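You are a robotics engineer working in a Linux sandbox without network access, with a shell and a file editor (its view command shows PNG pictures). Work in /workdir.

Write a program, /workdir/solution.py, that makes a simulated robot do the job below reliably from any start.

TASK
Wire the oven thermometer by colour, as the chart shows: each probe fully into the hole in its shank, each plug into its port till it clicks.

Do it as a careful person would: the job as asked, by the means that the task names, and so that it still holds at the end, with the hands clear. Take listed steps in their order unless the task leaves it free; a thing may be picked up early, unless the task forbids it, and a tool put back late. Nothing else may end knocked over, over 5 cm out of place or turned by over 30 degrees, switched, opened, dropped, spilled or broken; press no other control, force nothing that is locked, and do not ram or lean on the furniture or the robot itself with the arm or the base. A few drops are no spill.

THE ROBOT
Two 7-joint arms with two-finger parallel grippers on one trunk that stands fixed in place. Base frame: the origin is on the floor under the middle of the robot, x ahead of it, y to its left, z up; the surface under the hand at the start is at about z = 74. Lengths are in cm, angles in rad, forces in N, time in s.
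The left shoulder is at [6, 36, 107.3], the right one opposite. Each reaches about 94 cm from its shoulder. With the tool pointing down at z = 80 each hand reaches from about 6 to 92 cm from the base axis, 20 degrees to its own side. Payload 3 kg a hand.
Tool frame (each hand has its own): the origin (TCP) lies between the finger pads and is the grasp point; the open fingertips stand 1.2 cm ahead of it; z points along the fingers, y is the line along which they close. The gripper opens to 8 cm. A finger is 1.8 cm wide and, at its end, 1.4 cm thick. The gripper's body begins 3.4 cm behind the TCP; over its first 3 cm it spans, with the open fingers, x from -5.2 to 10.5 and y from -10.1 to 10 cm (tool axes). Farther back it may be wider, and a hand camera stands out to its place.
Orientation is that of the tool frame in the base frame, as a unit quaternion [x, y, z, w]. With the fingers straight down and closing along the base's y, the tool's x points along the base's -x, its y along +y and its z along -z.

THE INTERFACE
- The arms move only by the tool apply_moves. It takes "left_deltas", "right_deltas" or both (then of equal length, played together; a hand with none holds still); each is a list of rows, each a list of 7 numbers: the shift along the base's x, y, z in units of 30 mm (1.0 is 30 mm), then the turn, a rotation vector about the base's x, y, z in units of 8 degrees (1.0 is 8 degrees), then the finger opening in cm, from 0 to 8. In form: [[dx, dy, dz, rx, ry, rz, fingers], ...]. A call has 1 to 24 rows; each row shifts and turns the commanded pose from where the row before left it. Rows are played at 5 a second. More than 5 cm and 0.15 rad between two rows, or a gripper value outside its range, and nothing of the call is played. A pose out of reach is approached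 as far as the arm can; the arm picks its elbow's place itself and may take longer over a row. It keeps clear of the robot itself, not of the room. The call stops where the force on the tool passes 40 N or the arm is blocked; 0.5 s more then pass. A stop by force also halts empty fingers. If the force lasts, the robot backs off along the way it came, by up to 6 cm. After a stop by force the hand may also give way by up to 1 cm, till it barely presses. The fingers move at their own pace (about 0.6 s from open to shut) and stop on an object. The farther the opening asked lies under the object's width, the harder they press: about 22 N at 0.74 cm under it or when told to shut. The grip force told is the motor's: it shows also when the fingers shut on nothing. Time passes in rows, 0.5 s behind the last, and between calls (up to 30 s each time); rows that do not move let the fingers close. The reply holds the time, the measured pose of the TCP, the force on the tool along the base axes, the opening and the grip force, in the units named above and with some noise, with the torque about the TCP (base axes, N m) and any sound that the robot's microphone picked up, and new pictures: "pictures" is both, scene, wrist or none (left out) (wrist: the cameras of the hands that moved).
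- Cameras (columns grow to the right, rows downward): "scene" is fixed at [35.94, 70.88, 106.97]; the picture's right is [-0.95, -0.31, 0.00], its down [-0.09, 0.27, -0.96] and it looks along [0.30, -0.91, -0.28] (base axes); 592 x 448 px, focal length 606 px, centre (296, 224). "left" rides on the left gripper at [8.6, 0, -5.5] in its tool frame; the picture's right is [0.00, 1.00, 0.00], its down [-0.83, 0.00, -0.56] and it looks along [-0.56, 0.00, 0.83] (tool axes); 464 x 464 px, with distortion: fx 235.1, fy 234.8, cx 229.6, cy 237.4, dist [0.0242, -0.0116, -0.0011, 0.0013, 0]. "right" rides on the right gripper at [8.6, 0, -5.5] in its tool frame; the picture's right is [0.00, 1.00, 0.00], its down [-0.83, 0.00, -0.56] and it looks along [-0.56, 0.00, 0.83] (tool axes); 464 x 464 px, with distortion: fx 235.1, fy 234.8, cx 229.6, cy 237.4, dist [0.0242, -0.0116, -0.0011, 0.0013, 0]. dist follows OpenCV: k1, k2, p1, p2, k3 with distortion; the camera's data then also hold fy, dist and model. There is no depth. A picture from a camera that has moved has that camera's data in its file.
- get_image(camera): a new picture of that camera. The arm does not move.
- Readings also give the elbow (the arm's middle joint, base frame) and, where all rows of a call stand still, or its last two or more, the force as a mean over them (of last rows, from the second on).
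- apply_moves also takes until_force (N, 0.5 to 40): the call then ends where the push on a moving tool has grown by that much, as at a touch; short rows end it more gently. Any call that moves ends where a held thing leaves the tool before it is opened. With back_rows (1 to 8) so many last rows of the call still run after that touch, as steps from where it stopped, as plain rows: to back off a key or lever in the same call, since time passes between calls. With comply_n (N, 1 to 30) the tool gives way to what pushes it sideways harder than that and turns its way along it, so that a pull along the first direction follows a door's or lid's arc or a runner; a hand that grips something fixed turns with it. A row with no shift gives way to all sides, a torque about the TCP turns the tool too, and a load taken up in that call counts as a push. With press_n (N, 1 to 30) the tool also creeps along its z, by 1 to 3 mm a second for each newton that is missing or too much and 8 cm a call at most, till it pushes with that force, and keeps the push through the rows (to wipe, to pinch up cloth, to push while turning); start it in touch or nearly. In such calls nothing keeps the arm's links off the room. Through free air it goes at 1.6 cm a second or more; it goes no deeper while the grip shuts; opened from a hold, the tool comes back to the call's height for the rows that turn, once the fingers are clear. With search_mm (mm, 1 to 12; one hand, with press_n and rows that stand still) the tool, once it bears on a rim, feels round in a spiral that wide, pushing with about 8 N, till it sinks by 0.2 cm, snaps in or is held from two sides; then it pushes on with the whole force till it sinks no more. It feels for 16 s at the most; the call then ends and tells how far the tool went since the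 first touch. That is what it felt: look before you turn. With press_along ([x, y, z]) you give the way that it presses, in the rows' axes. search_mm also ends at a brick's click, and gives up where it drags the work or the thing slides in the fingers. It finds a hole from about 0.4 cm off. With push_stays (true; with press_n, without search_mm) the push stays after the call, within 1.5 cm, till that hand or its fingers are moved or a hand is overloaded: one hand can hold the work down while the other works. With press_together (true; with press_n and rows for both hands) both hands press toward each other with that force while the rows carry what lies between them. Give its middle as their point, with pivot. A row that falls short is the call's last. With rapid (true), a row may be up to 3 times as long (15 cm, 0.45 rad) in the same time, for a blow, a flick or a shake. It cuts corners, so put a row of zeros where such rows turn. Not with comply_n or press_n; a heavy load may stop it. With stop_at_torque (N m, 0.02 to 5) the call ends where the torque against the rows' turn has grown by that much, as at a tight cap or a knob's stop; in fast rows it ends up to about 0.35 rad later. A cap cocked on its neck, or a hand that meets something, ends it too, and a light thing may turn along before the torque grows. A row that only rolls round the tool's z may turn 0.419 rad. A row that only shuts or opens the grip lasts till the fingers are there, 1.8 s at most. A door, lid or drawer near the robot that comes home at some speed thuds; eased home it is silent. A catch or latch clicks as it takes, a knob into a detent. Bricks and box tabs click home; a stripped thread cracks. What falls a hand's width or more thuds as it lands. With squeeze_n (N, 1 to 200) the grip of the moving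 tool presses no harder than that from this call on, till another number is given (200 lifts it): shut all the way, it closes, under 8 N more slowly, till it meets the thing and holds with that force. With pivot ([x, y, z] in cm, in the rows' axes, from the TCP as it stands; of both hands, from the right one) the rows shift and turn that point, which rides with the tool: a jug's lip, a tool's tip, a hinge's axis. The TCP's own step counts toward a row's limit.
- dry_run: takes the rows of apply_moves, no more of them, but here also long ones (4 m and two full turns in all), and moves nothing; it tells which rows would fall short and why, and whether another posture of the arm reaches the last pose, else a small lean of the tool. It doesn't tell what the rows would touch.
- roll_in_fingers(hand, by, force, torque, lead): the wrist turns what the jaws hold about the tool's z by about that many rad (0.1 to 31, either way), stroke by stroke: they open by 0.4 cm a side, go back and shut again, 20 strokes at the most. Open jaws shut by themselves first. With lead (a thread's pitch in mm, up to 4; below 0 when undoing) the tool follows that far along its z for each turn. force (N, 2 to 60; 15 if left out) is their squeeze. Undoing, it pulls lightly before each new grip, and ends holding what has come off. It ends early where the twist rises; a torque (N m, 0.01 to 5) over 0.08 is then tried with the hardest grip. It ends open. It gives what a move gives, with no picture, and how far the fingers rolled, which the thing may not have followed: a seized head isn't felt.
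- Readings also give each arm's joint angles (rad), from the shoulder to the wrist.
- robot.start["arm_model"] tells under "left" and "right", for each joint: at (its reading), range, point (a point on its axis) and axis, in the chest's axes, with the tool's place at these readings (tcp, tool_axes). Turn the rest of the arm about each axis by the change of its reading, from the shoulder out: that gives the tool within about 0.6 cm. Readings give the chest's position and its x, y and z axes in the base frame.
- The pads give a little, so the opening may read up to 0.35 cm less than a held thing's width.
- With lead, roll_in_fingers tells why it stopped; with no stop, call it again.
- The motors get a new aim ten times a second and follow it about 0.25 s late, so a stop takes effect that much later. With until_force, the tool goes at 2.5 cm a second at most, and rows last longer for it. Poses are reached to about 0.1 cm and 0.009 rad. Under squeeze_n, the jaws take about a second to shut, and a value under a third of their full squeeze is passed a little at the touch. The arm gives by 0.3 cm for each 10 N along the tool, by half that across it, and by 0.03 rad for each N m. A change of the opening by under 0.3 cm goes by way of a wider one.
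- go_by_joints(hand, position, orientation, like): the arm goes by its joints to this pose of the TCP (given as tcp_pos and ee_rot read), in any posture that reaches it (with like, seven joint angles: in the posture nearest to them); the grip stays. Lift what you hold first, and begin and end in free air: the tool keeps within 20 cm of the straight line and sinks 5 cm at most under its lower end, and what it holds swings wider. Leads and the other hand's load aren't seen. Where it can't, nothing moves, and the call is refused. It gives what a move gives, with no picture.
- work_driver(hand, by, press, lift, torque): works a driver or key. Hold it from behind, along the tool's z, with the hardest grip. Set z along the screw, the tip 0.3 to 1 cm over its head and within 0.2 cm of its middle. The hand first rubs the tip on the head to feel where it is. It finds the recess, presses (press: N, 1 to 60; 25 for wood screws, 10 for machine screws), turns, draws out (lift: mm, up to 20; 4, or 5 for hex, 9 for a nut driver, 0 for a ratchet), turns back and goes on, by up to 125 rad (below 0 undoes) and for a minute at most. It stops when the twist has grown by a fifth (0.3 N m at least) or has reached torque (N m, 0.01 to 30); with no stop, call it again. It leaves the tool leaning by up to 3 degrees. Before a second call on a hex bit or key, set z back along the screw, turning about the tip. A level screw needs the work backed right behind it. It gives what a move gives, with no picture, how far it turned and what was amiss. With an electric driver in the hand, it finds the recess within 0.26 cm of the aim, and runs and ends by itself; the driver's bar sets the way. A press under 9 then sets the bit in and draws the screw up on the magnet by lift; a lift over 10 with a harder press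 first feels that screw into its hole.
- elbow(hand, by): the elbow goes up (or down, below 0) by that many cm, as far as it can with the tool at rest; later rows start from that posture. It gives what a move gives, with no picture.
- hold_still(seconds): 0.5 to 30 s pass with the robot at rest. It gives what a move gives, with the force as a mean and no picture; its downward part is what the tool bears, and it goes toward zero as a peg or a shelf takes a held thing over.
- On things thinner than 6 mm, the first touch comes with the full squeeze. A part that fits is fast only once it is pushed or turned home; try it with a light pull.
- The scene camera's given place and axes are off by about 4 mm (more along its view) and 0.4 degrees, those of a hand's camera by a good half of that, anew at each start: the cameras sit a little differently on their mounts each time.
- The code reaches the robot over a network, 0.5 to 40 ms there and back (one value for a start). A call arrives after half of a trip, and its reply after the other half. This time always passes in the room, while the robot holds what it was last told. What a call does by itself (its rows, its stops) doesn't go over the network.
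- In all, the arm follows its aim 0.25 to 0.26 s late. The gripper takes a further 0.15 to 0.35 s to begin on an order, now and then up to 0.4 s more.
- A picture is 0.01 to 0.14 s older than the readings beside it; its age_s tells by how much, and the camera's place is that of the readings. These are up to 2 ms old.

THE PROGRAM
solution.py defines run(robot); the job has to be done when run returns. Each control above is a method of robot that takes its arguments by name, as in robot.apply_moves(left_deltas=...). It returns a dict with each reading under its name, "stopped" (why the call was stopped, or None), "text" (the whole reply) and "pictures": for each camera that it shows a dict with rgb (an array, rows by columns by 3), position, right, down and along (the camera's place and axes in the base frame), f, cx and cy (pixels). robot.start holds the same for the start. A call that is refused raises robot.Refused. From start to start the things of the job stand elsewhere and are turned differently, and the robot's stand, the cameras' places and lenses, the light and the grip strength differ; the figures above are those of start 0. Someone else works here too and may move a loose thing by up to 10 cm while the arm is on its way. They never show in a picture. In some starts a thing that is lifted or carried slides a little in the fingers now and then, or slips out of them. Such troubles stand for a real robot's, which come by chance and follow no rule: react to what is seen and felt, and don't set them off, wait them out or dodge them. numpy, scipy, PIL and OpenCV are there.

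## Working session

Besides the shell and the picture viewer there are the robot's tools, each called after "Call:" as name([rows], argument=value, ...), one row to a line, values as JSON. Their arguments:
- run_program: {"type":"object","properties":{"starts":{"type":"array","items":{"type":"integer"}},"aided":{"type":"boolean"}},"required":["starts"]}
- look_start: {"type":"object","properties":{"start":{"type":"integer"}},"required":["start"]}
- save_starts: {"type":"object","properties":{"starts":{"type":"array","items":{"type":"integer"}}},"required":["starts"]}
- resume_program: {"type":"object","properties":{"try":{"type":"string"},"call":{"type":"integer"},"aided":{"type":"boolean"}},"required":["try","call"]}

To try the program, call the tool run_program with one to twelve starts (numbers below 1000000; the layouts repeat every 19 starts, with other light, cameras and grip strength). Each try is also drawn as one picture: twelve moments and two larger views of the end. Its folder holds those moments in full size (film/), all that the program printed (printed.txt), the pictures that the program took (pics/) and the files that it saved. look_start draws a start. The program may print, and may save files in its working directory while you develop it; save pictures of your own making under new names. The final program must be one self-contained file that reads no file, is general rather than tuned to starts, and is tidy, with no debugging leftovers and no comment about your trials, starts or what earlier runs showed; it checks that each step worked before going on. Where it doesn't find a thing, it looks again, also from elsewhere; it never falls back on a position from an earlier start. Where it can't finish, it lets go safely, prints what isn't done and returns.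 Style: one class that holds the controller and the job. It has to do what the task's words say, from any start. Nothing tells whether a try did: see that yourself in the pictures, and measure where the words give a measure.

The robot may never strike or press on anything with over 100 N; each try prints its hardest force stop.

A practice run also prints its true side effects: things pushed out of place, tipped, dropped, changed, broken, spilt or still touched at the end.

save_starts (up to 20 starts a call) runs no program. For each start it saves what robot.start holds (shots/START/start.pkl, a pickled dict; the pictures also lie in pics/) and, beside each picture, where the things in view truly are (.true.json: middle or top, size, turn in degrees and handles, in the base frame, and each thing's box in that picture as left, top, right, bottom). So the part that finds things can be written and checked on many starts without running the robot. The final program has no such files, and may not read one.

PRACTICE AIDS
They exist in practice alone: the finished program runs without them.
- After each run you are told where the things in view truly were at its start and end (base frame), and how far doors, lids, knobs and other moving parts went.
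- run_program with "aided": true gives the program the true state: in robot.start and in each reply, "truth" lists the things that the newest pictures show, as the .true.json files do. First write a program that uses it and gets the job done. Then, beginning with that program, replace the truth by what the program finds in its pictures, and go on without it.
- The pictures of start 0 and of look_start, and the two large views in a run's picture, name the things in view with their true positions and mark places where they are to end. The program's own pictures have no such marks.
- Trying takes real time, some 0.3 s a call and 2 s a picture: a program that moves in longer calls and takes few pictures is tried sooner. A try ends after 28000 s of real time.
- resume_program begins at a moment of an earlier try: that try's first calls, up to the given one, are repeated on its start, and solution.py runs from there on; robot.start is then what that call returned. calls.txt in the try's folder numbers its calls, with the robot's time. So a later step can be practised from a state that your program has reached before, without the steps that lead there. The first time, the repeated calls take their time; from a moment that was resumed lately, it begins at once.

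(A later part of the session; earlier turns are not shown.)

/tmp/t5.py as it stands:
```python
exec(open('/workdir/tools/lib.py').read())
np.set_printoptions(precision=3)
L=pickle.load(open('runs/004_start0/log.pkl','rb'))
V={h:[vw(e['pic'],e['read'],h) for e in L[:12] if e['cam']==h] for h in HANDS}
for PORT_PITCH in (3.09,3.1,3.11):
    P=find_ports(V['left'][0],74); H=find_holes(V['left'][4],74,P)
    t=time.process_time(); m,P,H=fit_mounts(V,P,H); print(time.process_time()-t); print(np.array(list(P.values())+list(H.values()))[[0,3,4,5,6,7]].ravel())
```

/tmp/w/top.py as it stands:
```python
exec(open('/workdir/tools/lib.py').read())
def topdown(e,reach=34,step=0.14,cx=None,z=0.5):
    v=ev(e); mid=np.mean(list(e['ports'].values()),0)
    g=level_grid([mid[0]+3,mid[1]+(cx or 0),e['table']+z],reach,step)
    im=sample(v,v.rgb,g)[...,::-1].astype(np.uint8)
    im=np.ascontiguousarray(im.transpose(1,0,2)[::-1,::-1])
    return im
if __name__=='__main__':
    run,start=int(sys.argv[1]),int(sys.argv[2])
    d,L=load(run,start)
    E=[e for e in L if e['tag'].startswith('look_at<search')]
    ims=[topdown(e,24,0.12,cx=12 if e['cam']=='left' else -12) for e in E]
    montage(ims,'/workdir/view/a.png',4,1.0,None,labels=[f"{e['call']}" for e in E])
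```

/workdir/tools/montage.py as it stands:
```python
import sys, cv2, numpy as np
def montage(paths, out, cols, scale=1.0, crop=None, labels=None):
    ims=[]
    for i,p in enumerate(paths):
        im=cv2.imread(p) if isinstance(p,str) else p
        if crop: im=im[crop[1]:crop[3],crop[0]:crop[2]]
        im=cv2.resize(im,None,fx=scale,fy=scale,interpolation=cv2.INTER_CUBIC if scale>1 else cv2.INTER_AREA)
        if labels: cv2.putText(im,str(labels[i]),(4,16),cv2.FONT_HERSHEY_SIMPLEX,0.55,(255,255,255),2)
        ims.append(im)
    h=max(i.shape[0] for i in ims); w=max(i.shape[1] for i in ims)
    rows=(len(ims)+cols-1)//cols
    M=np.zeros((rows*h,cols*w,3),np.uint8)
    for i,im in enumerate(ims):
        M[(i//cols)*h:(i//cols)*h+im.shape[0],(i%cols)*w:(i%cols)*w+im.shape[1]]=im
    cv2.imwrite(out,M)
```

```bash
cd /workdir && cat src/b_vision.py src/c_calib.py
```

```text
# ------------------------------------------------------------------------------------------------------ pictures

def make_view(picture, tcp, axes, opening, mount):
    """A hand camera's picture with its geometry, how strongly each pixel shows each colour, and what the hand hides."""
    rgb = np.ascontiguousarray(picture["rgb"], np.float32)
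    red, green, blue = np.moveaxis(np.log(cv2.GaussianBlur(rgb, (0, 0), 0.6) + 8), -1, 0)
    a, b = red - green, green - blue
    tints = {"red": (a - 0.7 * np.abs(b) - 0.15) / 0.85, "yellow": np.minimum(b - 1.5 * a, a + b - 0.3) / 0.7,
             "green": np.minimum(-a, b - 0.5 * a) / 0.8, "blue": (np.minimum(-a, -b) + 0.15) / 0.75}
    given = Rotation.from_matrix(np.column_stack([picture[name] for name in ("right", "down", "along")]))
    view = SimpleNamespace(
        rgb=rgb, warmth=a + b, tint={colour: np.clip(tints[colour], 0, 1) for colour in COLOURS},
        tcp=tcp, tool=axes, given=given.as_matrix(), dist=np.asarray(picture.get("dist", np.zeros(5)), float),
        focal=np.array([picture["f"], picture.get("fy", picture["f"])]), centre=np.array([picture["cx"], picture["cy"]]))
    set_mount(view, mount)
    view.seen = np.ones(rgb.shape[:2], np.float32)
    body = [(x, y, -3.4) for x in (-1.9, 2.1) for y in np.linspace(-10, 10, 9)]
    for part in (body, finger_corners(opening, -1), finger_corners(opening, 1)):
        hide(view, tcp + np.array(part) @ axes.T)
    return view


def finger_corners(opening, side):
    return np.array([(x * wide, side * (opening / 2 + y), z) for x in (-1, 1)
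                     for wide, y, z in ((1.0, -0.05, 1.3), (1.0, 1.55, 1.3), (1.3, 0.2, -3.4), (1.4, 2.9, -3.4))])


def hide(view, corners):
    cv2.fillConvexPoly(view.seen, cv2.convexHull(np.round(project(view, corners)).astype(np.int32)), 0)


def set_mount(view, mount):
    """Places the camera by its mount's error: a shift and a twist in the camera's own axes."""
    view.eye = view.tcp + view.given @ (CAMERA_PLACE @ CAMERA_AXES + mount[:3])
    view.axes = view.given @ Rotation.from_rotvec(mount[3:]).as_matrix()


def project(view, points):
    local = (points - view.eye) @ view.axes
    depth = np.maximum(local[..., 2], 0.05)
    x, y = np.clip(local[..., 0] / depth, -1.6, 1.6), np.clip(local[..., 1] / depth, -1.6, 1.6)
    k1, k2, p1, p2, k3 = view.dist
    r2 = x * x + y * y
    gain = 1 + r2 * (k1 + r2 * (k2 + r2 * k3))
    bent = [x * gain + 2 * p1 * x * y + p2 * (r2 + 2 * x * x), y * gain + p1 * (r2 + 2 * y * y) + 2 * p2 * x * y]
    return view.centre + view.focal * np.stack(bent, -1)


def sample(view, image, points):
    """What `image`, a layer of the view, shows at these points; zero outside the picture."""
    pixels = project(view, points).astype(np.float32)
    rows = pixels.reshape(-1, pixels.shape[-2] if pixels.ndim > 1 else 1, 2)
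    values = cv2.remap(image, rows, None, cv2.INTER_LINEAR, borderMode=cv2.BORDER_CONSTANT)
    return values.reshape(pixels.shape[:-1] + image.shape[2:])


def thin_tint(view, colour, near):
    """How strongly each pixel shows something of this colour that is no wider than a peg near this place."""
    size = int(1.8 * view.focal[0] / distance(view.eye, near)) | 1
    tint = np.maximum(view.tint[colour], 0.3 if colour == "blue" else 0)
    return cv2.morphologyEx(tint, cv2.MORPH_TOPHAT, np.ones((size, size), np.uint8))


def ring_filter(inner, outer, step, size):
    count = int(np.ceil(size / step))
    radius = np.hypot(*np.mgrid[-count:count + 1, -count:count + 1]) * step
    ring = ((radius >= inner) & (radius <= outer)).astype(np.float32)
    return ring / ring.sum()


def peaks(score, apart, least, most):
    """Rows and columns of the highest local maxima."""
    rows, columns = np.nonzero((score >= cv2.dilate(score, np.ones((2 * apart + 1,) * 2, np.uint8))) & (score > least))
    found = []
    for i in np.argsort(-score[rows, columns]):
        if all(max(abs(rows[i] - r), abs(columns[i] - c)) > apart for r, c in found):
            found.append((rows[i], columns[i]))
        if len(found) == most:
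            break
    return found


# ---------------------------------------------------------------------------------------------- ports and holes

def find_ports(view, table):
    """Searches the whole view for the row of four coloured discs; gives each colour's port, or None."""
    step = 0.2
    grid = level_grid([*view.eye[:2], table + PORT_HEIGHT], 42, step)
    seen = sample(view, view.seen, grid)
    kernel = ring_filter(0.7, 1.0, step, 1.7) - ring_filter(1.4, 1.7, step, 1.7)
    discs = [cv2.filter2D(sample(view, view.tint[colour], grid) * seen, -1, kernel) for colour in COLOURS]
    spots = [[(grid[cell], disc[cell]) for cell in peaks(disc, 5, 0.15, 6)] for disc in discs]
    best, ports = 0, None
    for row in itertools.product(*spots):
        places = np.array([place for place, _ in row])
        middle = places.mean(0)
        way = np.linalg.svd(places - middle)[2][0]
        ideal = middle + np.outer(np.argsort(np.argsort(places @ way)) - 1.5, way) * PORT_PITCH
        score = sum(value for _, value in row)
        if np.abs(ideal - places).max() < 0.55 and score > best:
            best, ports = score, dict(zip(COLOURS, ideal))
    return ports


def fit_disc(view, colour, middle):
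    """The middle of a port's disc from its rim, and the share of the rim that was clear."""
    outward = heading(np.arange(0, 360, 6.0))
    design = np.column_stack([outward[:, :2], np.ones(len(outward))])
    middle, radius, clear = middle.copy(), PORT_RADIUS, 0.0
    for half in (0.5, 0.36, 0.33):
        points = middle + outward[:, None] * (radius + np.linspace(-half, half, 33))[:, None]
        rgb, tint = sample(view, view.rgb, points), sample(view, view.tint[colour], points)
        inside, outside = rgb[:, :3].mean(1), rgb[:, -3:].mean(1)
        contrast = inside - outside
        share = np.einsum("ntc,nc->n", rgb - outside[:, None], contrast) / ((contrast ** 2).sum(1) + 1) / rgb.shape[1]
        rim = (2 * share - 1) * half
        usable = (tint[:, :3].mean(1) > 0.3) & (contrast.max(1) > 25) & (sample(view, view.seen, points).min(1) > 0.5)
        if usable.sum() < 15:
            return middle, 0.0
        weight = usable.astype(float)
        for _ in range(6):
            shift = np.linalg.lstsq(design * weight[:, None], rim * weight, rcond=None)[0]
            error = rim - design @ shift
            weight = usable / (1 + (error / 0.05) ** 2)
        middle[:2] += shift[:2]
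        radius = np.clip(radius + shift[2], PORT_RADIUS - 0.15, PORT_RADIUS + 0.15)
        clear = float(np.mean(usable & (np.abs(error) < 0.06)))
    return middle, clear


def hole_scores(view, middle, reach, step):
    """How well each point of a level square looks like a dark hole in a pale ring."""
    count = int(round(0.62 / step))
    radius = np.hypot(*np.mgrid[-count:count + 1, -count:count + 1]) * step
    pattern = np.select([radius < HOLE_RADIUS, radius < RING_RADIUS], [0, 1], 0.3).astype(np.float32)
    pattern = cv2.GaussianBlur(pattern, (0, 0), 0.065 / step)
    grid = level_grid(middle, reach + count * step, step)
    green = np.ascontiguousarray(sample(view, view.rgb, grid)[..., 1])
    grid = grid[count:-count, count:-count]
    return grid, cv2.matchTemplate(green, pattern, cv2.TM_CCOEFF_NORMED) * (sample(view, view.seen, grid) > 0.5)


def fit_hole(view, guess, reach):
    """The middle of the hole nearest to the guess, and how well it matches."""
    step = 0.04
    grid, score = hole_scores(view, guess, reach, step)
    row, column = np.array(np.unravel_index(score[1:-1, 1:-1].argmax(), score[1:-1, 1:-1].shape)) + 1
    shift = [np.clip(0.5 * (low - high) / min(low - 2 * top + high, -1e-6), -1, 1) for low, top, high
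             in (score[row, column - 1:column + 2], score[row - 1:row + 2, column])]
    return grid[row, column] + step * np.array([*shift, 0]), float(score[row, column])


def hole_spots(view, middle, reach):
    """Places on meat that look like holes, each with its score."""
    step = 0.08
    grid, score = hole_scores(view, middle, reach, step)
    meat = cv2.filter2D(sample(view, view.tint["red"], grid), -1, ring_filter(0.6, 1.3, step, 1.3))
    score = (score * np.clip(meat / 0.12, 0, 1)).astype(np.float32)
    return [(grid[cell], score[cell]) for cell in peaks(score, 6, 0.3, 18)]


def ties_shown(view, holes, back):
    """How plainly a tie of each colour shows on the shanks with these holes, if their bones point along `back`."""
    ties = holes + back * TIE_DISTANCE + UP * (TIE_HEIGHT - HOLE_HEIGHT)
    band = (ties[:, None, None] + np.linspace(-1.5, 1.5, 16)[:, None, None] * back
            + np.linspace(-0.8, 0.8, 7)[:, None] * np.cross(UP, back))
    return {colour: sample(view, view.tint[colour], band).mean(2).max(1) for colour in COLOURS}


def find_holes(view, table, ports):
    """Finds the row of four holes beside the thermometer; gives each colour's hole, by its shank's tie, or None."""
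    near = np.array([*np.mean(list(ports.values()), 0)[:2], table + HOLE_HEIGHT])
    spots = [spot for spot in hole_spots(view, near, 28) if distance(spot[0], near) > 6.5][:14]
    best, holes = 0, None
    for row in itertools.combinations(spots, 4):
        places = np.array([place for place, _ in row])
        middle = places.mean(0)
        way = np.linalg.svd(places - middle)[2][0]
        ideal = middle + np.outer(np.argsort(np.argsort(places @ way)) - 1.5, way) * HOLE_PITCH
        total = sum(value for _, value in row) - 0.3 * np.abs(ideal - places).max()
        if np.abs(ideal - places).max() < 1.0 and total > best:
            best, holes, across = total, places, way
    if holes is None:
        return None
    options = []
    for back in (np.cross(UP, across), np.cross(across, UP)):
        shown = ties_shown(view, holes, back)
        for order in itertools.permutations(range(4)):
            values = [shown[colour][i] for colour, i in zip(COLOURS, order)]
            options.append((sum(values), min(values), order))
    _, weakest, order = max(options)
    return {colour: holes[i] for colour, i in zip(COLOURS, order)} if weakest > 0.2 else None


def find_moved_hole(view, colour, near, back):
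    """Searches around `near` for the hole of the shank with this tie. Meat is reddish, so red ties count for less."""
    for place, score in hole_spots(view, near, 13):
        shown = [ties_shown(view, place[None], heading(yaw_of(back) + turn)) for turn in range(-24, 25, 8)]
        ties = {tie: max(one[tie][0] for one in shown) * (0.35 if tie == "red" else 1) for tie in COLOURS}
        if score > 0.55 and max(ties, key=ties.get) == colour and ties[colour] > 0.2:
            return place
    return near


# ---------------------------------------------------------------------------------------------------------- pegs

def peg_rating(view, colour, kind, shoulders, ways, margin):
    """How well each pose's outline parts the colour from its surroundings: about 1 at the best, 0 for nothing."""
    length = GRIP[kind]
    shoulders, ways = shoulders[:, None], ways[:, None]
    ray = unit(shoulders - ways * length / 2 - view.eye)
    side = unit(np.cross(ways, ray))
    deep = np.cross(side, ways)
    lengthwise = ways / np.maximum((deep * ray).sum(-1, keepdims=True), 0.4)
    tint = view.tint[colour]

    def contrast(points, outward):
        return (sample(view, tint, points - outward * margin) - sample(view, tint, points + outward * margin)).mean(1)

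    def face(end, sign, offsets):
        offsets = np.array(offsets)[:, None]
        bulge = -sign * np.sign(((end - view.eye) * ways).sum(-1, keepdims=True)) * np.sqrt(RADIUS ** 2 - offsets ** 2)
        return end + side * offsets + deep * bulge

    spine = shoulders - ways * np.linspace(0.3, length - 0.3, 6)[:, None]
    flanks = np.array([contrast(spine + sign * side * RADIUS, sign * side) for sign in (-1, 1)])
    front = contrast(face(shoulders, 1, [-0.4, -0.25, 0.25, 0.4]), lengthwise)
    rear = face(shoulders - ways * length, -1, [-0.47, 0.47])
    beyond = np.array([0.5, 0.8, 1.1])[:, None]
    relief = sample(view, tint, shoulders - ways * (length + beyond)) - sample(view, tint, shoulders + ways * beyond)
    longer = sample(view, tint, np.concatenate([shoulders - ways * (length + 1.05) + side * [[-0.33], [0.33]],
                                                shoulders + ways * 0.9 + side * [[-0.33], [0.33]]], 1))
    return (0.22 * flanks.mean(0) + 0.28 * flanks.min(0) + 0.22 * front + 0.16 * contrast(rear, -lengthwise)
            + 0.12 * relief.mean(1) - 0.45 * longer.reshape(-1, 2, 2).min(2).sum(1))


def edge_rating(view, colour, kind, shoulders, ways, margin):
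    """How sharp the picture is along each pose's flanks, of grip and metal, where the first pose's aren't hidden."""
    shoulders, ways = shoulders[:, None], ways[:, None]
    side = unit(np.cross(ways, shoulders - view.eye))
    margin = max(margin - 0.1, 0.8 * distance(shoulders[0, 0], view.eye) / view.focal[0])
    spine = shoulders - ways * np.linspace(0.15, GRIP[kind] - 0.15, 16)[:, None]
    metal = shoulders + ways * np.linspace(0.4, METAL[kind] - 0.4, 10)[:, None]

    def sharpness(points, outward):
        inner, outer = (np.sqrt(sample(view, view.rgb, points + outward * by)) for by in (-margin, margin))
        step = np.linalg.norm(inner - outer, axis=-1)
        return step / (step + 3) * (sample(view, view.seen, points[0] + outward[0] * 0.1) > 0.5)

    rating = 0
    for outward in (side, -side):
        flank = spine + outward * (RADIUS - 0.02)
        inner, outer = (sample(view, view.tint[colour], flank + outward * by) for by in (-margin - 0.1, margin + 0.15))
        rating += (np.clip(2.5 * inner, 0, 1) * np.clip(1.3 - 2 * outer, 0, 1) * sharpness(flank, outward)).mean(1)
        rating += 0.8 * sharpness(metal + outward * METAL_RADIUS, outward).mean(1)
    return rating / 2


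def refine_peg(views, peg, freedoms, spread, rate=peg_rating):
    """Moves the peg by ever smaller random steps to where the views rate it best.

    Each freedom is a pair: a shift, and a turn (rotation vector) about the middle of the grip."""
    shifts, turns = (np.array(part, float) for part in zip(*freedoms))
    chance = np.random.default_rng(0)
    half = GRIP[peg.kind] / 2
    middle, way = peg.shoulder - peg.way * half, peg.way
    for size in spread * 0.72 ** np.arange(9):
        steps = chance.normal(size=(40 * max(3, len(freedoms)), len(freedoms))) * size
        steps[0] = 0
        middles, ways = middle + steps @ shifts, Rotation.from_rotvec(steps @ turns).apply(way)
        rating = np.mean([rate(view, peg.colour, peg.kind, middles + ways * half, ways,
                               max(0.14, 0.6 * size, 0.0075 * distance(middle, view.eye))) for view in views], 0)
        top = np.argsort(-rating)[:6]
        middle, way = middles[top].mean(0), unit(ways[top].mean(0))
    return changed(peg, shoulder=middle + way * half, way=way, rating=float(rating[top].mean()))


def fit_held(own, aside, peg):
    """Places a held peg from the holding hand's view and the other hand's view from the side."""
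    still, across = np.zeros(3), own.tool[:, 1]
    deep = np.cross(across, peg.way)
    in_pads = [(deep, still), (still, across * 0.4)]
    near_side = np.sign((aside.eye - own.tcp) @ across)
    hide(aside, own.tcp + finger_corners(2 * RADIUS, near_side) @ own.tool.T)
    peg = refine_peg([own, aside], peg, [(peg.way, still), *in_pads], 0.5)
    outline = peg.rating
    peg = refine_peg([own], peg, [(peg.way, still)], 0.2)
    peg = refine_peg([own, aside], peg, [*in_pads, (across * 0.5, still), (still, deep * 0.15)], 0.13, edge_rating)
    return changed(peg, outline=outline)


def find_pegs(view, colour, height, middle, reach):
    """All that looks like a level probe or plug of this colour at this height, the best first."""
    step = 0.15
    grid = level_grid([*middle[:2], height], reach, step)
    blobs = cv2.blur(sample(view, view.tint[colour], grid) * sample(view, view.seen, grid), (7, 7))
    yaws, slides = (part.ravel() for part in np.meshgrid(np.arange(0, 360, 10.0), np.arange(-1.8, 1.9, 0.3)))
    ways, still = heading(yaws), np.zeros(3)
    level = [((1, 0, 0), still), ((0, 1, 0), still), (still, UP * 0.5)]
    found = []
    for cell in peaks(blobs, 7, 0.35, 80):
        for kind in KINDS:
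            shoulders = grid[cell] + ways * (GRIP[kind] / 2 + slides)[:, None]
            rating = peg_rating(view, colour, kind, shoulders, ways, 0.35)
            best = rating.argmax()
            if rating[best] > 0.3:
                found.append(SimpleNamespace(colour=colour, kind=kind, shoulder=shoulders[best], way=ways[best],
                                             rating=rating[best]))
    found = sorted(found, key=lambda peg: -peg.rating)[:12]
    pegs = []
    for peg in sorted((refine_peg([view], peg, level, 0.25) for peg in found), key=lambda peg: -peg.rating):
        if all(axis_distance(other, grip_middle(peg)) > 0.9 for other in pegs):
            pegs.append(peg)
    return pegs


def stands(view, colour, kind, socket):
    """Whether the view shows the upper part of a peg's grip over the socket. From steep above, a disc would too."""
    side = unit(np.cross(UP, socket - view.eye))
    points = (socket + side * (np.linspace(-0.8, 0.8, 9)[:, None, None] + np.array([-0.3, 0.3])[:, None])[..., None]
              + UP * (GRIP[kind] - np.linspace(0.1, 0.9, 5))[:, None])
    shown = (sample(view, view.tint[colour], points).min(1) > 0.35).mean(1).max()
    return shown > 0.5 and unit(view.eye - socket)[2] < 0.8


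def changed(peg, **fields):
    return SimpleNamespace(**{**vars(peg), **fields})


def grip_middle(peg):
    return peg.shoulder - peg.way * GRIP[peg.kind] / 2


def tip_of(peg):
    return peg.shoulder + peg.way * METAL[peg.kind]


def tail_of(peg):
    return peg.shoulder - peg.way * (GRIP[peg.kind] + RELIEF)


def axis_distance(peg, points):
    """How far the points are from the peg's axis, taken from its tip to the end of its relief."""
    along = np.clip((points - peg.shoulder) @ peg.way, -GRIP[peg.kind] - RELIEF, METAL[peg.kind])
    return np.linalg.norm(points - peg.shoulder - along[..., None] * peg.way, axis=-1)


# --------------------------------------------------------------------------------------------------- calibration

def port_row(middle, yaw, ranks):
    return middle + np.outer(ranks - 1.5, heading(yaw)) * PORT_PITCH


def row_pose(ports):
    """The middle and direction of the row of ports, and each colour's rank along it."""
    places = np.array([ports[colour] for colour in COLOURS])
    middle = places.mean(0)
    way = np.linalg.svd(places - middle)[2][0]
    way = way * np.sign(way[1])
    return middle, yaw_of(way), np.argsort(np.argsort(places @ way))


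def fit_mounts(views, ports, holes):
    """Finds both cameras' mounting errors together with the ports and holes, from several views with each hand.

    Gives the mounts, the ports and the holes, or None where the views do not agree."""
    middle, yaw, ranks = row_pose(ports)
    first = state = np.concatenate([np.zeros(12), middle, [yaw], *(holes[colour] for colour in COLOURS)])
    pull = np.concatenate([[0.7, 0.7, 0.7, 30, 30, 30] * 2, np.full(16, 0.02)])
    taken = [view for hand in HANDS for view in views[hand]]

    def marks(values):
        for hand, mount in zip(HANDS, values[:12].reshape(2, 6)):
            for view in views[hand]:
                set_mount(view, mount)
        return np.vstack([port_row(values[12:15], values[15], ranks), values[16:].reshape(4, 3)])

    def errors(values):
        points = marks(values)
        misses = (np.array([project(view, points) for view in taken]) - pixels)[found]
        heights = points[4:, 2] - points[0, 2] - HOLE_HEIGHT + PORT_HEIGHT
        return np.concatenate([misses.ravel(), (values - first) * pull, heights * 2])

    for stage in range(3):
        points = marks(state)
        pixels, found = np.zeros((len(taken), 8, 2)), np.zeros((len(taken), 8), bool)
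        for i, view in enumerate(taken):
            rough = (find_ports(view, points[0, 2] - PORT_HEIGHT) if stage == 0 else None) or dict(zip(COLOURS, points))
            fits = [fit_disc(view, colour, rough[colour]) for colour in COLOURS]
            fits += [fit_hole(view, hole, 1.1) for hole in points[4:]]
            pixels[i] = project(view, np.array([place for place, _ in fits]))
            steep = unit(view.eye - points)[:, 2] > 0.5
            found[i] = steep & (np.array([quality for _, quality in fits]) > [0.8] * 4 + [0.6 if stage else 2] * 4)
        if found.sum() < 2 * len(taken):
            return None
        state = least_squares(errors, state, loss="soft_l1", f_scale=0.25, x_scale=np.clip(0.2 / pull, 0, 0.5)).x
    misses = np.abs(errors(state)[:2 * found.sum()])
    if np.percentile(misses, 85) > 0.5:
        return None
    points = marks(state)
    dev("fit", found.sum(1), np.percentile(misses, [50, 85, 100]), state[:12] * np.tile([1, 1, 1, 57, 57, 57], 2))  # DEV
    return dict(zip(HANDS, state[:12].reshape(2, 6))), dict(zip(COLOURS, points[:4])), dict(zip(COLOURS, points[4:]))
```

```bash
cd /workdir; ls runs; cat tools/brief.py tools/lib.py tools/moved.py tools/top.py
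```

```text
002_start0
003_start0
004_start0
005_start0
006_start8
007_start13
007_start2
007_start6
007_start8
008_start0
008_start1
008_start10
008_start11
008_start12
008_start14
008_start15
008_start3
008_start4
008_start5
008_start7
008_start9
009_start11
009_start12
009_start14
009_start2
009_start3
009_start9
010_start11
010_start12
010_start14
010_start2
010_start3
010_start9
import sys,glob,re
for d in sorted(glob.glob(f'/workdir/runs/{int(sys.argv[1]):03d}_*')):
    if len(sys.argv)>2 and not d.endswith('start'+sys.argv[2]): continue
    print('==',d.split('/')[-1]); row=[]
    for l in open(d+'/dev.txt'):
        l=l.rstrip(); k=l.split()[2] if l.startswith('[') and len(l.split())>2 else ''
        n=re.findall(r'-?\d+\.?\d*',l.split('] ',1)[-1]); c=l.split()[0][1:] if l else ''
        if k=='found': w=l.split(); row.append(f"{c}:{w[3][0]}{w[4][1]} {w[6]}"+(' CROWD' if max(map(float,re.search(r'crowding \[(.*?)\]',l).group(1).split()))>.4 else '')+(' NOTFLAT' if 'flat False' in l else ''))
        elif k=='relocate': row.append('reloc'+('' if ' True ' in l else 'FAIL')+n[-1])
        elif k=='took': row.append(f'took{n[0]}')
        elif k=='held': row.append(f'p{float(n[1])-45:+.1f}b{n[2]}')
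        elif k=='fitheld': row.append('fit'+(f'{n[0]}/{n[1]}/{n[2]}' if n else 'None'))
        elif k=='watch': row.append(f'W{n[0]}/{abs(float(n[1])):.0f}/{float(n[2]):.0f}')
        elif k=='aimed': row.append(f'aim{(float(n[0])**2+float(n[1])**2)**.5:.2f}')
        elif k=='ahead': row.append(f'{c}:AHEAD'+(f'{float(n[0]):.1f}({float(n[1]):.0f},{float(n[2]):.0f})' if n else 'None'))
        elif k=='socket': row.append(f'sock{n[0]}/{(float(n[1])**2+float(n[2])**2)**.5:.2f}')
        elif k=='met': row.append(f'met{n[2]}')
        elif k in('searched','pushed','pressed'): row.append(f'{k[:4]}({(float(n[0])**2+float(n[1])**2)**.5:.2f},{n[2]},{float(n[-1]):.0f}N)')
        elif k=='RESULT': print(' '.join(row),l.split()[1],'' if l.endswith('True True') else 'FAILED '+l[-12:]); row=[]
        elif k in('fit','crowding','posture'): pass
        elif k in('lift','carry'): row.append(k[0].upper()+'%.0f'%float(n[0]))
        elif k=='ease': row.append('e%.0f'%sum(float(x)**2 for x in n)**.5)
        elif k=='calibrated': print('table',n[0])
        elif k=='depth': row.append('depth')
        else: row.append('<'+l[:int(sys.argv[3]) if len(sys.argv)>3 else 130]+'>')
    print(' '.join(row))
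import sys,os,pickle,json,glob,time
import numpy as np, cv2
np.set_printoptions(precision=2,suppress=True,linewidth=200)
exec('\n'.join(open(f).read() for f in sorted(glob.glob('/workdir/src/[a-c]_*.py'))))
sys.path.insert(0,'/workdir/tools')
from montage import montage
def vw(pic,read,h,mount=np.zeros(6)):
    return make_view(pic,np.array(read[h+'_tcp_pos']),Rotation.from_quat(read[h+'_ee_rot']).as_matrix(),read[h+'_grip_width'],mount)
def start_views(n):
    S=pickle.load(open(f'/workdir/shots/{n}/start.pkl','rb')); T={}
    for f in glob.glob(f'/workdir/shots/{n}/pics/*.true.json'):
        for t in json.load(open(f))['things']: T[t['name']]=t
    return {h:vw(S['pictures'][h],S,h) for h in HANDS},T
def draw_peg(im,view,peg,col=(255,255,255),s=1):
    a,b,c=[tuple(np.round(project(view,peg.shoulder+peg.way*k)*s).astype(int)) for k in (METAL[peg.kind],0,-GRIP[peg.kind])]
    cv2.line(im,a,b,(255,0,255),1); cv2.line(im,b,c,col,1); cv2.putText(im,f'{peg.kind[:2]}{peg.rating:.2f}',(c[0]+4,c[1]),0,.4,col,1)
def bgr(view): return np.ascontiguousarray(view.rgb[...,::-1].astype(np.uint8))
def dev(*a): print(*a)
def load(run,start=None):
    d=glob.glob(f"/workdir/runs/{run:03d}_*"+("" if start is None else "start%d"%start))[0]; return d,pickle.load(open(d+'/log.pkl','rb'))
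def ev(e): return vw(e['pic'],e['read'],e['cam'],e['mount'])
def at(L,call): return min(L,key=lambda e:abs(e['call']-call))
def show(items,cols=4,scale=1.0,crop=None):
    E=[]
    for run,start,calls in items:
        d,L=load(run,start); E+=[(start,at(L,c)) for c in calls]
    montage([e['pic']['rgb'][...,::-1].copy() for _,e in E],'/workdir/view/a.png',cols,scale,crop,labels=[f"s{s} {e['call']} {e['tag']}" for s,e in E])
exec(open('/workdir/tools/lib.py').read())
for run in map(int,sys.argv[1:]):
    for d in sorted(glob.glob(f'/workdir/runs/{run:03d}_*')):
        L=pickle.load(open(d+'/log.pkl','rb')); first={};last={}
        for e in L:
            for t in e['truth'] or []:
                if 'centre' in t: first.setdefault(t['name'],t); last[t['name']]=t
        out=[]
        for n,t in first.items():
            if any(k in n for k in('probe','plug')): continue
            dd=distance(t['centre'],last[n]['centre']); dy=wrapped((last[n].get('yaw') or 0)-(t.get('yaw') or 0)); dt=(last[n].get('tilt') or 0)-(t.get('tilt') or 0)
            if dd>0.3 or abs(dy)>3 or abs(dt)>3: out.append(f'{n[:12]} {dd:.1f}cm {dy:.0f}deg tilt{dt:.0f}')
        e=L[10]; p=L[-1]['ports']; h=[x for x in L if x['holes']][5]['holes']
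        print(d.split('/')[-1], 'yport-rhole',(p['yellow']-h['red'])[:2].round(1), 'gport-bhole',(p['green']-h['blue'])[:2].round(1), '|', '; '.join(out))
exec(open('/workdir/tools/lib.py').read())
def topdown(e,reach=34,step=0.14,cy=0,z=0.5,cx=3):
    v=ev(e); mid=np.mean(list(e['ports'].values()),0)
    g=level_grid([mid[0]+cx,mid[1]+cy,e['table']+z],reach,step)
    im=sample(v,v.rgb,g)[...,::-1].astype(np.uint8)
    return np.ascontiguousarray(im.transpose(1,0,2)[::-1,::-1])
if __name__=='__main__':
    # top.py N_SEATED RUN [RUN..]: first search view with that many seated
    n=int(sys.argv[1]); ims=[];lab=[]
    for run in map(int,sys.argv[2:]):
        for d in sorted(glob.glob(f'/workdir/runs/{run:03d}_*')):
            L=pickle.load(open(d+'/log.pkl','rb'))
            E=[e for e in L if e['tag'].startswith('look_at<search') and len(e['seated'])==n]
            if E: e=E[0]; ims.append(topdown(e,22,0.17,cy=12 if e['cam']=='left' else -12,cx=4)); lab.append(d.split('/')[-1])
    montage(ims,'/workdir/view/a.png',6,1.0,None,labels=lab)
```

```bash
cd /workdir && python3 tools/brief.py 10 | cut -c1-330 | head -70
```

```text
== 010_start11
table 74.01
31:AHEAD9.2(-1,26) reloc1.16 L2 43:AHEAD1.8(-17,14) 47:yr 0.91 reloc1.17 L2 59:yr 0.81 CROWD reloc1.15 L2 depth 75:yr 0.65 CROWD NOTFLAT relocFAIL0.01 depth <[90 177s] mistaken yellow probe [59.46 35.09 74.63] 0.58> depth 112:yr 0.56 CROWD NOTFLAT reloc0.25 L2 <[118 231s] STOP stopped in row 17 (left hand): the held thing left t
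243:rr 0.83 CROWD reloc0.26 L2 255:rr 0.94 <[258 480s] take failed [-0.02 -0.02  0.73] 2.45> 263:rr 0.96 reloc1.19 L2 275:rr 0.95 took1.16 C17 W26/68/5 fit0.73/0.63/0.30 p+0.1b3.00 sock0.83/0.06 aim0.04 met1.25 push(0.17,3.62,2N) e2 549s] 
305:AHEAD5.5(-15,-4) reloc1.13 L2 317:AHEAD0.6(-18,-14) 321:gr 0.94 reloc1.17 L2 333:gr 0.99 took1.16 C17 W26/68/5 fit0.74/0.58/0.36 p-0.0b2.96 sock0.35/0.82 C17 W26/68/5 fit0.76/0.57/0.27 p+0.0b2.98 sock0.59/0.08 aim0.05 met1.26 push(0.10,3.65,-0N) e1 671s] 
depth 375:br 0.68 reloc1.13 L2 387:br 0.86 took1.16 C17 W26/68/5 fit0.66/0.40/2.94 p+2.7b2.78 sock0.85/0.04 aim0.02 met1.38 push(0.10,3.59,1N) e2 743s] 
416:yl 0.86 reloc1.24 L2 428:yl 0.93 took1.24 C11 W26/55/7 fit0.55/0.56/1.83 p+0.2b1.73 sock0.77/0.04 aim0.12 met0.09 sear(0.19,1.36,2N) e1 816s] 
455:rl 0.81 reloc1.12 L2 467:rl 0.88 took1.24 C11 W26/55/7 fit0.64/0.51/15.14 p+14.5b1.65 879s] FAILED  False False
490:rl 0.91 took1.18 C11 W26/55/7 fit0.51/0.60/-1.25 p+0.2b1.83 sock1.00/0.14 aim0.05 met0.10 sear(0.88,0.68,6N) push(0.93,0.68,0N) push(1.01,0.72,1N) push(1.04,0.83,-0N) C11 <[516 940s] MOVED oven thermometer [-1.9  4.9  2.8]> W26/55/7 fit0.41/0.41/17.22 p+16.5b1.56 961s] FAILED  False False
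<[528 965s] MOVED oven thermometer [ 3.9 -1.4 -1.3]> 530:rl 0.86 reloc1.24 L2 543:rl 0.74 took1.29 C11 W26/55/7 fit0.55/0.30/-0.40 p+0.0b1.87 sock0.00/0.00 C13 W26/55/5 fit0.56/0.33/5.36 p+3.5b1.86 sock0.00/0.00 <[569 1035s] unreached left ([57.64  1.39 79.07] -47 48.52) left hand would fall short: row 2, 3, 4 (row 2: joint 6 at
590:gl 0.99 took1.17 C11 W26/55/7 fit0.62/0.61/4.55 p+2.7b1.82 sock0.00/0.00 C11 <[608 1104s] MOVED oven thermometer [-2.8 -2.7 -1.5]> W26/55/7 fit0.59/0.57/1.90 p+3.0b1.86 sock0.00/0.00 aim0.26 met-0.25 C11 W26/55/7 fit0.60/0.61/1.26 p+3.2b1.83 sock0.00/0.00 C11 W26/55/7 fit0.61/0.62/1.20 p+3.3b1.85 sock0.00/0.00 1161s] FAILED 
647:gl 0.97 took1.15 C11 W26/55/7 fit0.64/0.61/4.58 p+2.2b1.85 sock0.00/0.00 C13 W26/55/7 fit0.62/0.61/3.44 p+3.7b1.80 sock1.00/0.01 aim0.02 met0.20 sear(0.06,1.39,0N) e1 1220s] 
682:bl 0.85 took1.20 C11 W26/55/7 fit0.63/0.37/7.83 p+6.3b1.77 sock1.00/0.01 <[696 1251s] short right ([46.24 -3.17 81.  ] 65 50.00) ([46.29 -3.24 83.21] 65.01 47.20) (-0.41 0.83 0.91 2.61 -0.09 -0.58 -0.92)> <[698 1252s] unreached right ([46.24 -3.17 79.  ] 65 50.00) right hand would fall short: row 2, 3, 4 (row 2: joint 6 at i
<[717 1279s] review ()> <[718 1281s] short right ([ 52.   -35.07 101.01] 0 0) ([ 43.76 -16.67  95.52] 10.47 20.64) (-2.15 -0.08 2.74 2.27 2.88 -0.48 -2.52)> depth 729:rl 0.69 NOTFLAT reloc1.20 L2 741:rl 0.94 took1.20 C11 W26/55/8 fit0.53/0.54/2.82 p+1.0b1.85 sock1.00/0.03 aim0.09 met0.09 sear(0.13,1.38,1N) e1 1358s] 
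<[767 1369s] review ((red plug))> <[770 1377s] review ((red plug))> <[773 1385s] review ((red plug))> <[776 1392s] review ()> <[777 1396s] end cpu 63.48>
== 010_start12
table 74.00
31:AHEAD9.7(-4,21) reloc1.12 L2 43:AHEAD0.7(-18,17) 47:yr 0.86 reloc1.16 L2 59:yr 0.98 took1.16 C17 W26/68/5 fit0.71/0.57/0.23 p-0.0b3.03 sock0.69/0.01 aim0.01 met1.39 push(0.10,3.59,2N) e0 153s] 
84:rr 0.98 took1.15 C17 W26/68/5 fit0.65/0.59/1.70 p+1.0b2.86 sock0.88/0.05 aim0.04 met1.35 push(0.03,3.62,1N) e1 200s] 
114:AHEAD6.2(-16,-3) reloc1.13 L2 126:AHEAD0.4(-18,-15) 130:gr 0.96 reloc1.15 L2 142:gr 1.00 took1.12 C17 W26/68/4 fit0.70/0.60/0.53 p+0.1b2.99 sock0.78/0.04 aim0.02 met1.37 push(0.04,3.63,1N) e1 304s] 
168:br 0.89 took1.13 C17 W26/68/5 fit0.65/0.33/1.69 p+1.3b2.92 sock0.77/0.05 aim0.06 met0.13 C17 W26/68/5 fit0.62/0.38/0.57 p+1.4b2.96 sock0.80/0.02 aim0.01 met1.39 push(0.05,3.60,2N) e1 367s] 
210:yl 0.91 took1.13 C11 W26/55/7 fit0.56/0.51/-1.02 p+0.0b1.82 sock1.00/0.06 aim0.04 met0.32 sear(0.01,1.30,0N) e0 418s] 
236:rl 0.97 took1.14 C11 W26/55/7 fit0.60/0.57/-3.00 p-1.3b1.80 sock1.00/0.03 aim0.10 met0.40 push(0.04,1.36,-0N) e2 460s] 
266:gl 0.99 took1.16 C11 W26/55/7 fit0.63/0.59/2.61 p+0.8b1.85 sock1.00/0.03 aim0.04 met0.20 sear(0.01,1.37,0N) e1 514s] 
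292:bl 0.89 took1.13 C11 W26/55/7 fit0.62/0.32/2.85 p+1.0b1.84 sock1.00/0.02 aim0.01 met0.20 sear(0.04,1.39,1N) e1 555s] 
<[314 559s] review ()> <[316 567s] end cpu 18.58>
== 010_start14
table 73.99
31:AHEAD8.8(-6,18) reloc1.14 L2 43:AHEAD0.5(-18,14) 47:yr 0.94 reloc1.14 L2 depth 63:yr 0.72 took1.16 C17 W26/68/4 fit0.73/0.58/2.29 p+2.0b2.96 sock0.56/0.06 aim0.05 met1.31 push(0.11,3.64,0N) e2 160s] 
91:rr 0.88 CROWD relocFAIL2.20 101:rr 0.88 CROWD relocFAIL2.21 111:rr 0.83 CROWD relocFAIL2.23 121:rr 0.84 CROWD relocFAIL2.17 131:rr 0.81 CROWD relocFAIL2.13 141:rr 0.80 CROWD reloc0.26 L2 153:rr 0.90 took1.15 C17 W26/68/5 fit0.75/0.71/1.39 p+0.7b3.02 sock0.80/0.01 aim0.03 met1.46 push(0.02,3.70,2N) e1 318s] 
182:AHEAD4.8(-16,-10) reloc1.16 L2 194:AHEAD0.3(-15,-21) 198:gr 0.92 reloc1.12 L2 210:gr 0.97 took1.14 C17 W26/68/5 fit0.79/0.61/0.18 p-0.0b3.00 sock0.85/0.04 aim0.03 met0.08 C17 W26/68/5 fit0.79/0.57/-0.15 p-0.1b3.04 sock0.84/0.01 aim0.02 met0.10 sear(0.16,3.59,2N) e1 438s] 
depth 252:br 0.70 reloc1.12 L2 264:br 0.82 took1.15 C17 W26/68/5 fit0.69/0.37/1.51 p+0.9b2.86 sock0.60/0.10 aim0.03 met0.07 C17 W26/68/5 fit0.71/0.33/0.70 p+1.3b2.91 sock0.61/0.03 aim0.07 met1.39 push(0.06,3.35,2N) push(0.09,3.32,5N) e5 e2 533s] 
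310:yl 0.92 took1.25 C11 W26/55/7 fit0.62/0.54/-0.82 p+0.1b1.91 sock1.00/0.02 aim0.02 met0.20 sear(0.05,1.37,0N) e0 582s] 
335:rl 0.97 took1.17 C11 W26/55/7 fit0.69/0.69/2.58 p+1.1b1.96 sock1.00/0.01 aim0.09 met0.47 push(0.01,1.49,1N) e3 626s] 
365:gl 0.96 took1.19 C11 W26/55/7 fit0.65/0.54/0.24 p+0.3b1.90 sock1.00/0.04 aim0.08 met0.47 push(0.08,1.38,-0N) e1 678s] 
391:bl 0.86 took1.18 C11 W26/55/7 fit0.64/0.40/5.78 p+4.2b1.78 sock1.00/0.04 aim0.04 met0.09 sear(0.03,1.34,0N) e0 722s] 
<[415 726s] review ()> <[417 733s] end cpu 29.75>
== 010_start2
table 74.00
31:AHEAD9.6(-3,22) reloc1.11 L2 42:AHEAD0.8(-18,12) 46:yr 0.88 CROWD reloc0.21 L2 58:yr 0.98 took1.15 C17 W26/68/4 fit0.72/0.61/0.46 p+0.3b3.05 sock0.86/0.02 aim0.04 met1.27 push(0.10,3.64,3N) e1 159s] 
85:rr 0.98 took1.25 C17 W26/68/4 fit0.64/0.62/-0.26 p-0.2b2.96 sock0.86/0.04 aim0.01 met1.38 push(0.09,3.62,-0N) e1 204s] 
114:AHEAD2.2(-15,-24) reloc1.15 L2 126:AHEAD0.3(-18,-19) 130:gr 0.95 reloc1.13 L2 142:gr 0.98 took1.13 C17 W26/68/5 fit0.72/0.57/1.00 p+0.8b2.91 sock0.89/0.01 aim0.01 met1.39 push(0.05,3.60,1N) e1 309s] 
depth 172:br 0.70 reloc1.13 L2 184:br 0.84 took1.13 C17 W26/68/5 fit0.67/0.38/1.91 p+1.5b2.82 sock0.90/0.01 aim0.08 met1.31 push(0.12,3.54,2N) e2 383s] 
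214:yl 0.90 reloc1.16 L2 226:yl 0.99 took1.28 C11 W26/55/6 fit0.52/0.49/1.85 p+0.5b1.61 sock1.00/0.05 aim0.03 met0.14 sear(0.09,1.43,-1N) e1 453s] 
250:rl 0.98 took1.13 C11 W26/55/7 fit0.64/0.62/3.50 p+1.7b1.83 sock1.00/0.10 aim0.05 met0.41 push(0.05,1.38,1N) e1 496s] 
282:gl 0.98 took1.15 C11 W26/55/7 fit0.51/0.58/4.23 p+2.5b1.85 sock1.00/0.08 aim0.11 met0.13 sear(0.02,1.33,0N) e0 553s] 
308:bl 0.75 reloc1.13 L2 320:bl 0.83 reloc1.24 L2 332:bl 0.83 took1.16 C11 W26/55/6 fit0.51/0.44/1.52 p+0.1b1.74 sock1.00/0.06 aim0.02 met0.11 sear(0.01,1.36,2N) e1 636s] 
<[354 640s] review ()> <[356 647s] end cpu 24.03>
== 010_start3
table 74.01
31:AHEAD4.4(-16,21) reloc1.15 L2 43:AHEAD1.0(-15,12) 47:yr 0.76 took1.12 C17 W26/68/5 fit0.61/0.62/1.26 p+1.0b2.85 sock0.48/0.04 C17 W26/68/5 fit0.62/0.58/0.71 p+1.3b2.85 sock0.41/0.07 aim0.03 met1.42 push(0.04,3.62,0N) e1 151s] 
84:rr 0.83 took1.15 C17 W26/68/5 fit0.64/0.61/0.20 p-0.5b2.84 sock0.84/0.05 aim0.06 met0.03 C17 W26/68/5 fit0.64/0.61/0.38 p-0.4b2.80 sock0.84/0.02 aim0.10 met-0.04 sear(0.07,3.31,2N) push(0.08,3.32,2N) push(0.04,3.31,7N) e7 e6 e5 227s] 
134:AHEAD5.3(-9,-12) reloc1.13 L2 146:AHEAD0.6(-18,-15) 150:gr 0.95 reloc1.13 L2 162:gr 0.99 took1.13 C17 W26/68/5 fit0.71/0.56/0.95 p+0.3b2.95 sock0.86/0.02 aim0.06 met1.35 push(0.11,3.64,3N) e1 334s] 
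189:br 0.89 took1.13 C17 W26/68/5 fit0.65/0.36/1.37 p+0.8b3.02 sock0.84/0.01 aim0.09 met0.19 C17 W26/68/5 fit0.66/0.37/0.97 p+1.2b3.02 sock0.85/0.01 aim0.02 met1.28 push(0.06,3.63,1N) e2 398s] 
231:yl 0.85 reloc1.11 L2 243:yl 0.90 took1.16 C11 W26/55/7 fit0.58/0.60/1.23 p+0.2b1.98 sock1.00/0.05 aim0.00 met0.31 sear(0.04,1.44,-0N) e1 469s] 
269:rl 0.91 took1.10 C11 W26/55/7 fit0.63/0.66/1.06 p+0.4b1.98 sock1.00/0.04 aim0.06 met0.19 sear(0.06,1.37,1N) e1 512s] 
299:gl 0.98 took1.12 C11 W26/55/7 fit0.57/0.55/4.26 p+2.3b1.81 sock1.00/0.01 aim0.01 met0.26 sear(0.03,1.37,0N) e1 566s] 
324:bl 0.91 took1.16 C11 W26/55/7 fit0.57/0.35/2.86 p+1.0b1.79 sock0.92/0.08 aim0.02 met0.06 sear(0.04,1.02,-2N) push(0.04,1.35,0N) e1 611s] 
<[347 615s] review ()> <[349 623s] end cpu 19.09>
== 010_start9
table 74.00
31:AHEAD11.1(-2,21) reloc1.11 L2 43:AHEAD0.3(-18,14) 47:yr 0.86 reloc1.10 L2 59:yr 0.93 took1.12 C17 W26/68/5 fit0.65/0.61/1.54 p+0.7b3.02 sock0.82/0.03 aim0.17 met1.34 push(0.07,3.59,1N) e1 151s] 
86:rr 0.93 reloc1.12 L2 98:rr 0.97 took1.14 C17 W26/68/4 fit0.60/0.66/1.06 p+0.5b2.93 sock0.79/0.04 aim0.05 met0.20 C17 W26/68/5 fit0.60/0.67/1.12 p+1.1b2.94 sock0.77/0.03 aim0.01 met1.50 push(0.08,3.43,4N) e4 e3 e2 240s] 
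145:AHEAD6.5(-9,-11) reloc1.09 L2 157:AHEAD1.4(-18,-15) 161:gr 0.80 CROWD reloc1.13 L2 173:gr 0.89 took1.13 C17 W26/68/5 fit0.71/0.52/1.21 p+0.8b2.98 sock0.89/0.05 aim0.03 met1.31 push(0.04,3.58,1N) e1 345s] 
depth 204:br 0.66 reloc1.10 L2 216:br 0.75 took1.15 C17 W26/68/4 fit0.67/0.35/0.88 p+0.2b2.98 sock0.89/0.04 aim0.02 met1.41 push(0.06,3.57,1N) e2 417s] 
245:yl 0.91 took1.16 C11 W26/55/7 fit0.52/0.49/2.48 p+1.2b1.92 sock1.00/0.09 aim0.09 met0.43 push(0.03,1.36,1N) e1 466s] 
271:rl 0.95 took1.14 C11 W26/55/7 fit0.56/0.58/2.46 p+0.9b1.90 sock1.00/0.09 aim0.02 met0.45 push(0.05,1.38,-1N) e1 508s] 
301:gl 0.92 took1.13 C11 W26/55/7 fit0.62/0.57/3.45 p+1.6b1.84 sock1.00/0.01 aim0.12 met0.55 push(0.05,1.32,1N) e0 561s] 
327:bl 0.76 took1.22 C11 W26/55/7 fit0.64/0.42/3.42 p+1.6b1.83 sock1.00/0.07 aim0.07 met0.45 push(0.01,1.35,-0N) e1 603s] 
<[351 608s] review ()> <[353 616s] end cpu 20.49>
```

```bash
cd /workdir && python3 tools/top.py 0 10 && ls runs/010_start2 && cat /tmp/w/t5.py
```

```text
calls.txt
dev.txt
film
film.png
log.pkl
map_029.jpg
map_044.jpg
map_083.jpg
map_112.jpg
map_128.jpg
map_166.jpg
map_212.jpg
map_248.jpg
map_278.jpg
map_280.jpg
map_306.jpg
pics
printed.txt
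solution.py
__name__='x'
exec(open('/workdir/tools/top.py').read())
run=int(sys.argv[1]); ims=[];lab=[]
D=sorted(glob.glob(f'/workdir/runs/{run:03d}_*'))
LL=[pickle.load(open(d+'/log.pkl','rb')) for d in D]
for n,cam in ((1,'left'),(3,'right')):
  for tag in ('search','own'):
    for d,L in zip(D,LL):
        if tag=='search':
            e=[e for e in L if e['tag'].startswith('look_at<search') and len(e['seated'])==n][0]
            ims.append(topdown(e,21,0.16,cy=10 if cam=='left' else -10,cx=2))
        else:
            e=[e for e in L if e['tag'].startswith('set_in') and len(e['seated'])==n][0]
            ims.append(cv2.resize(bgr(ev(e))[::-1,::-1][60:420,50:410],(263,263),interpolation=cv2.INTER_AREA))
        lab.append(d.split('_')[-1]+' '+str(e['call']))
montage(ims,'/workdir/view/a.png',len(D),1.0,None,labels=lab)
```

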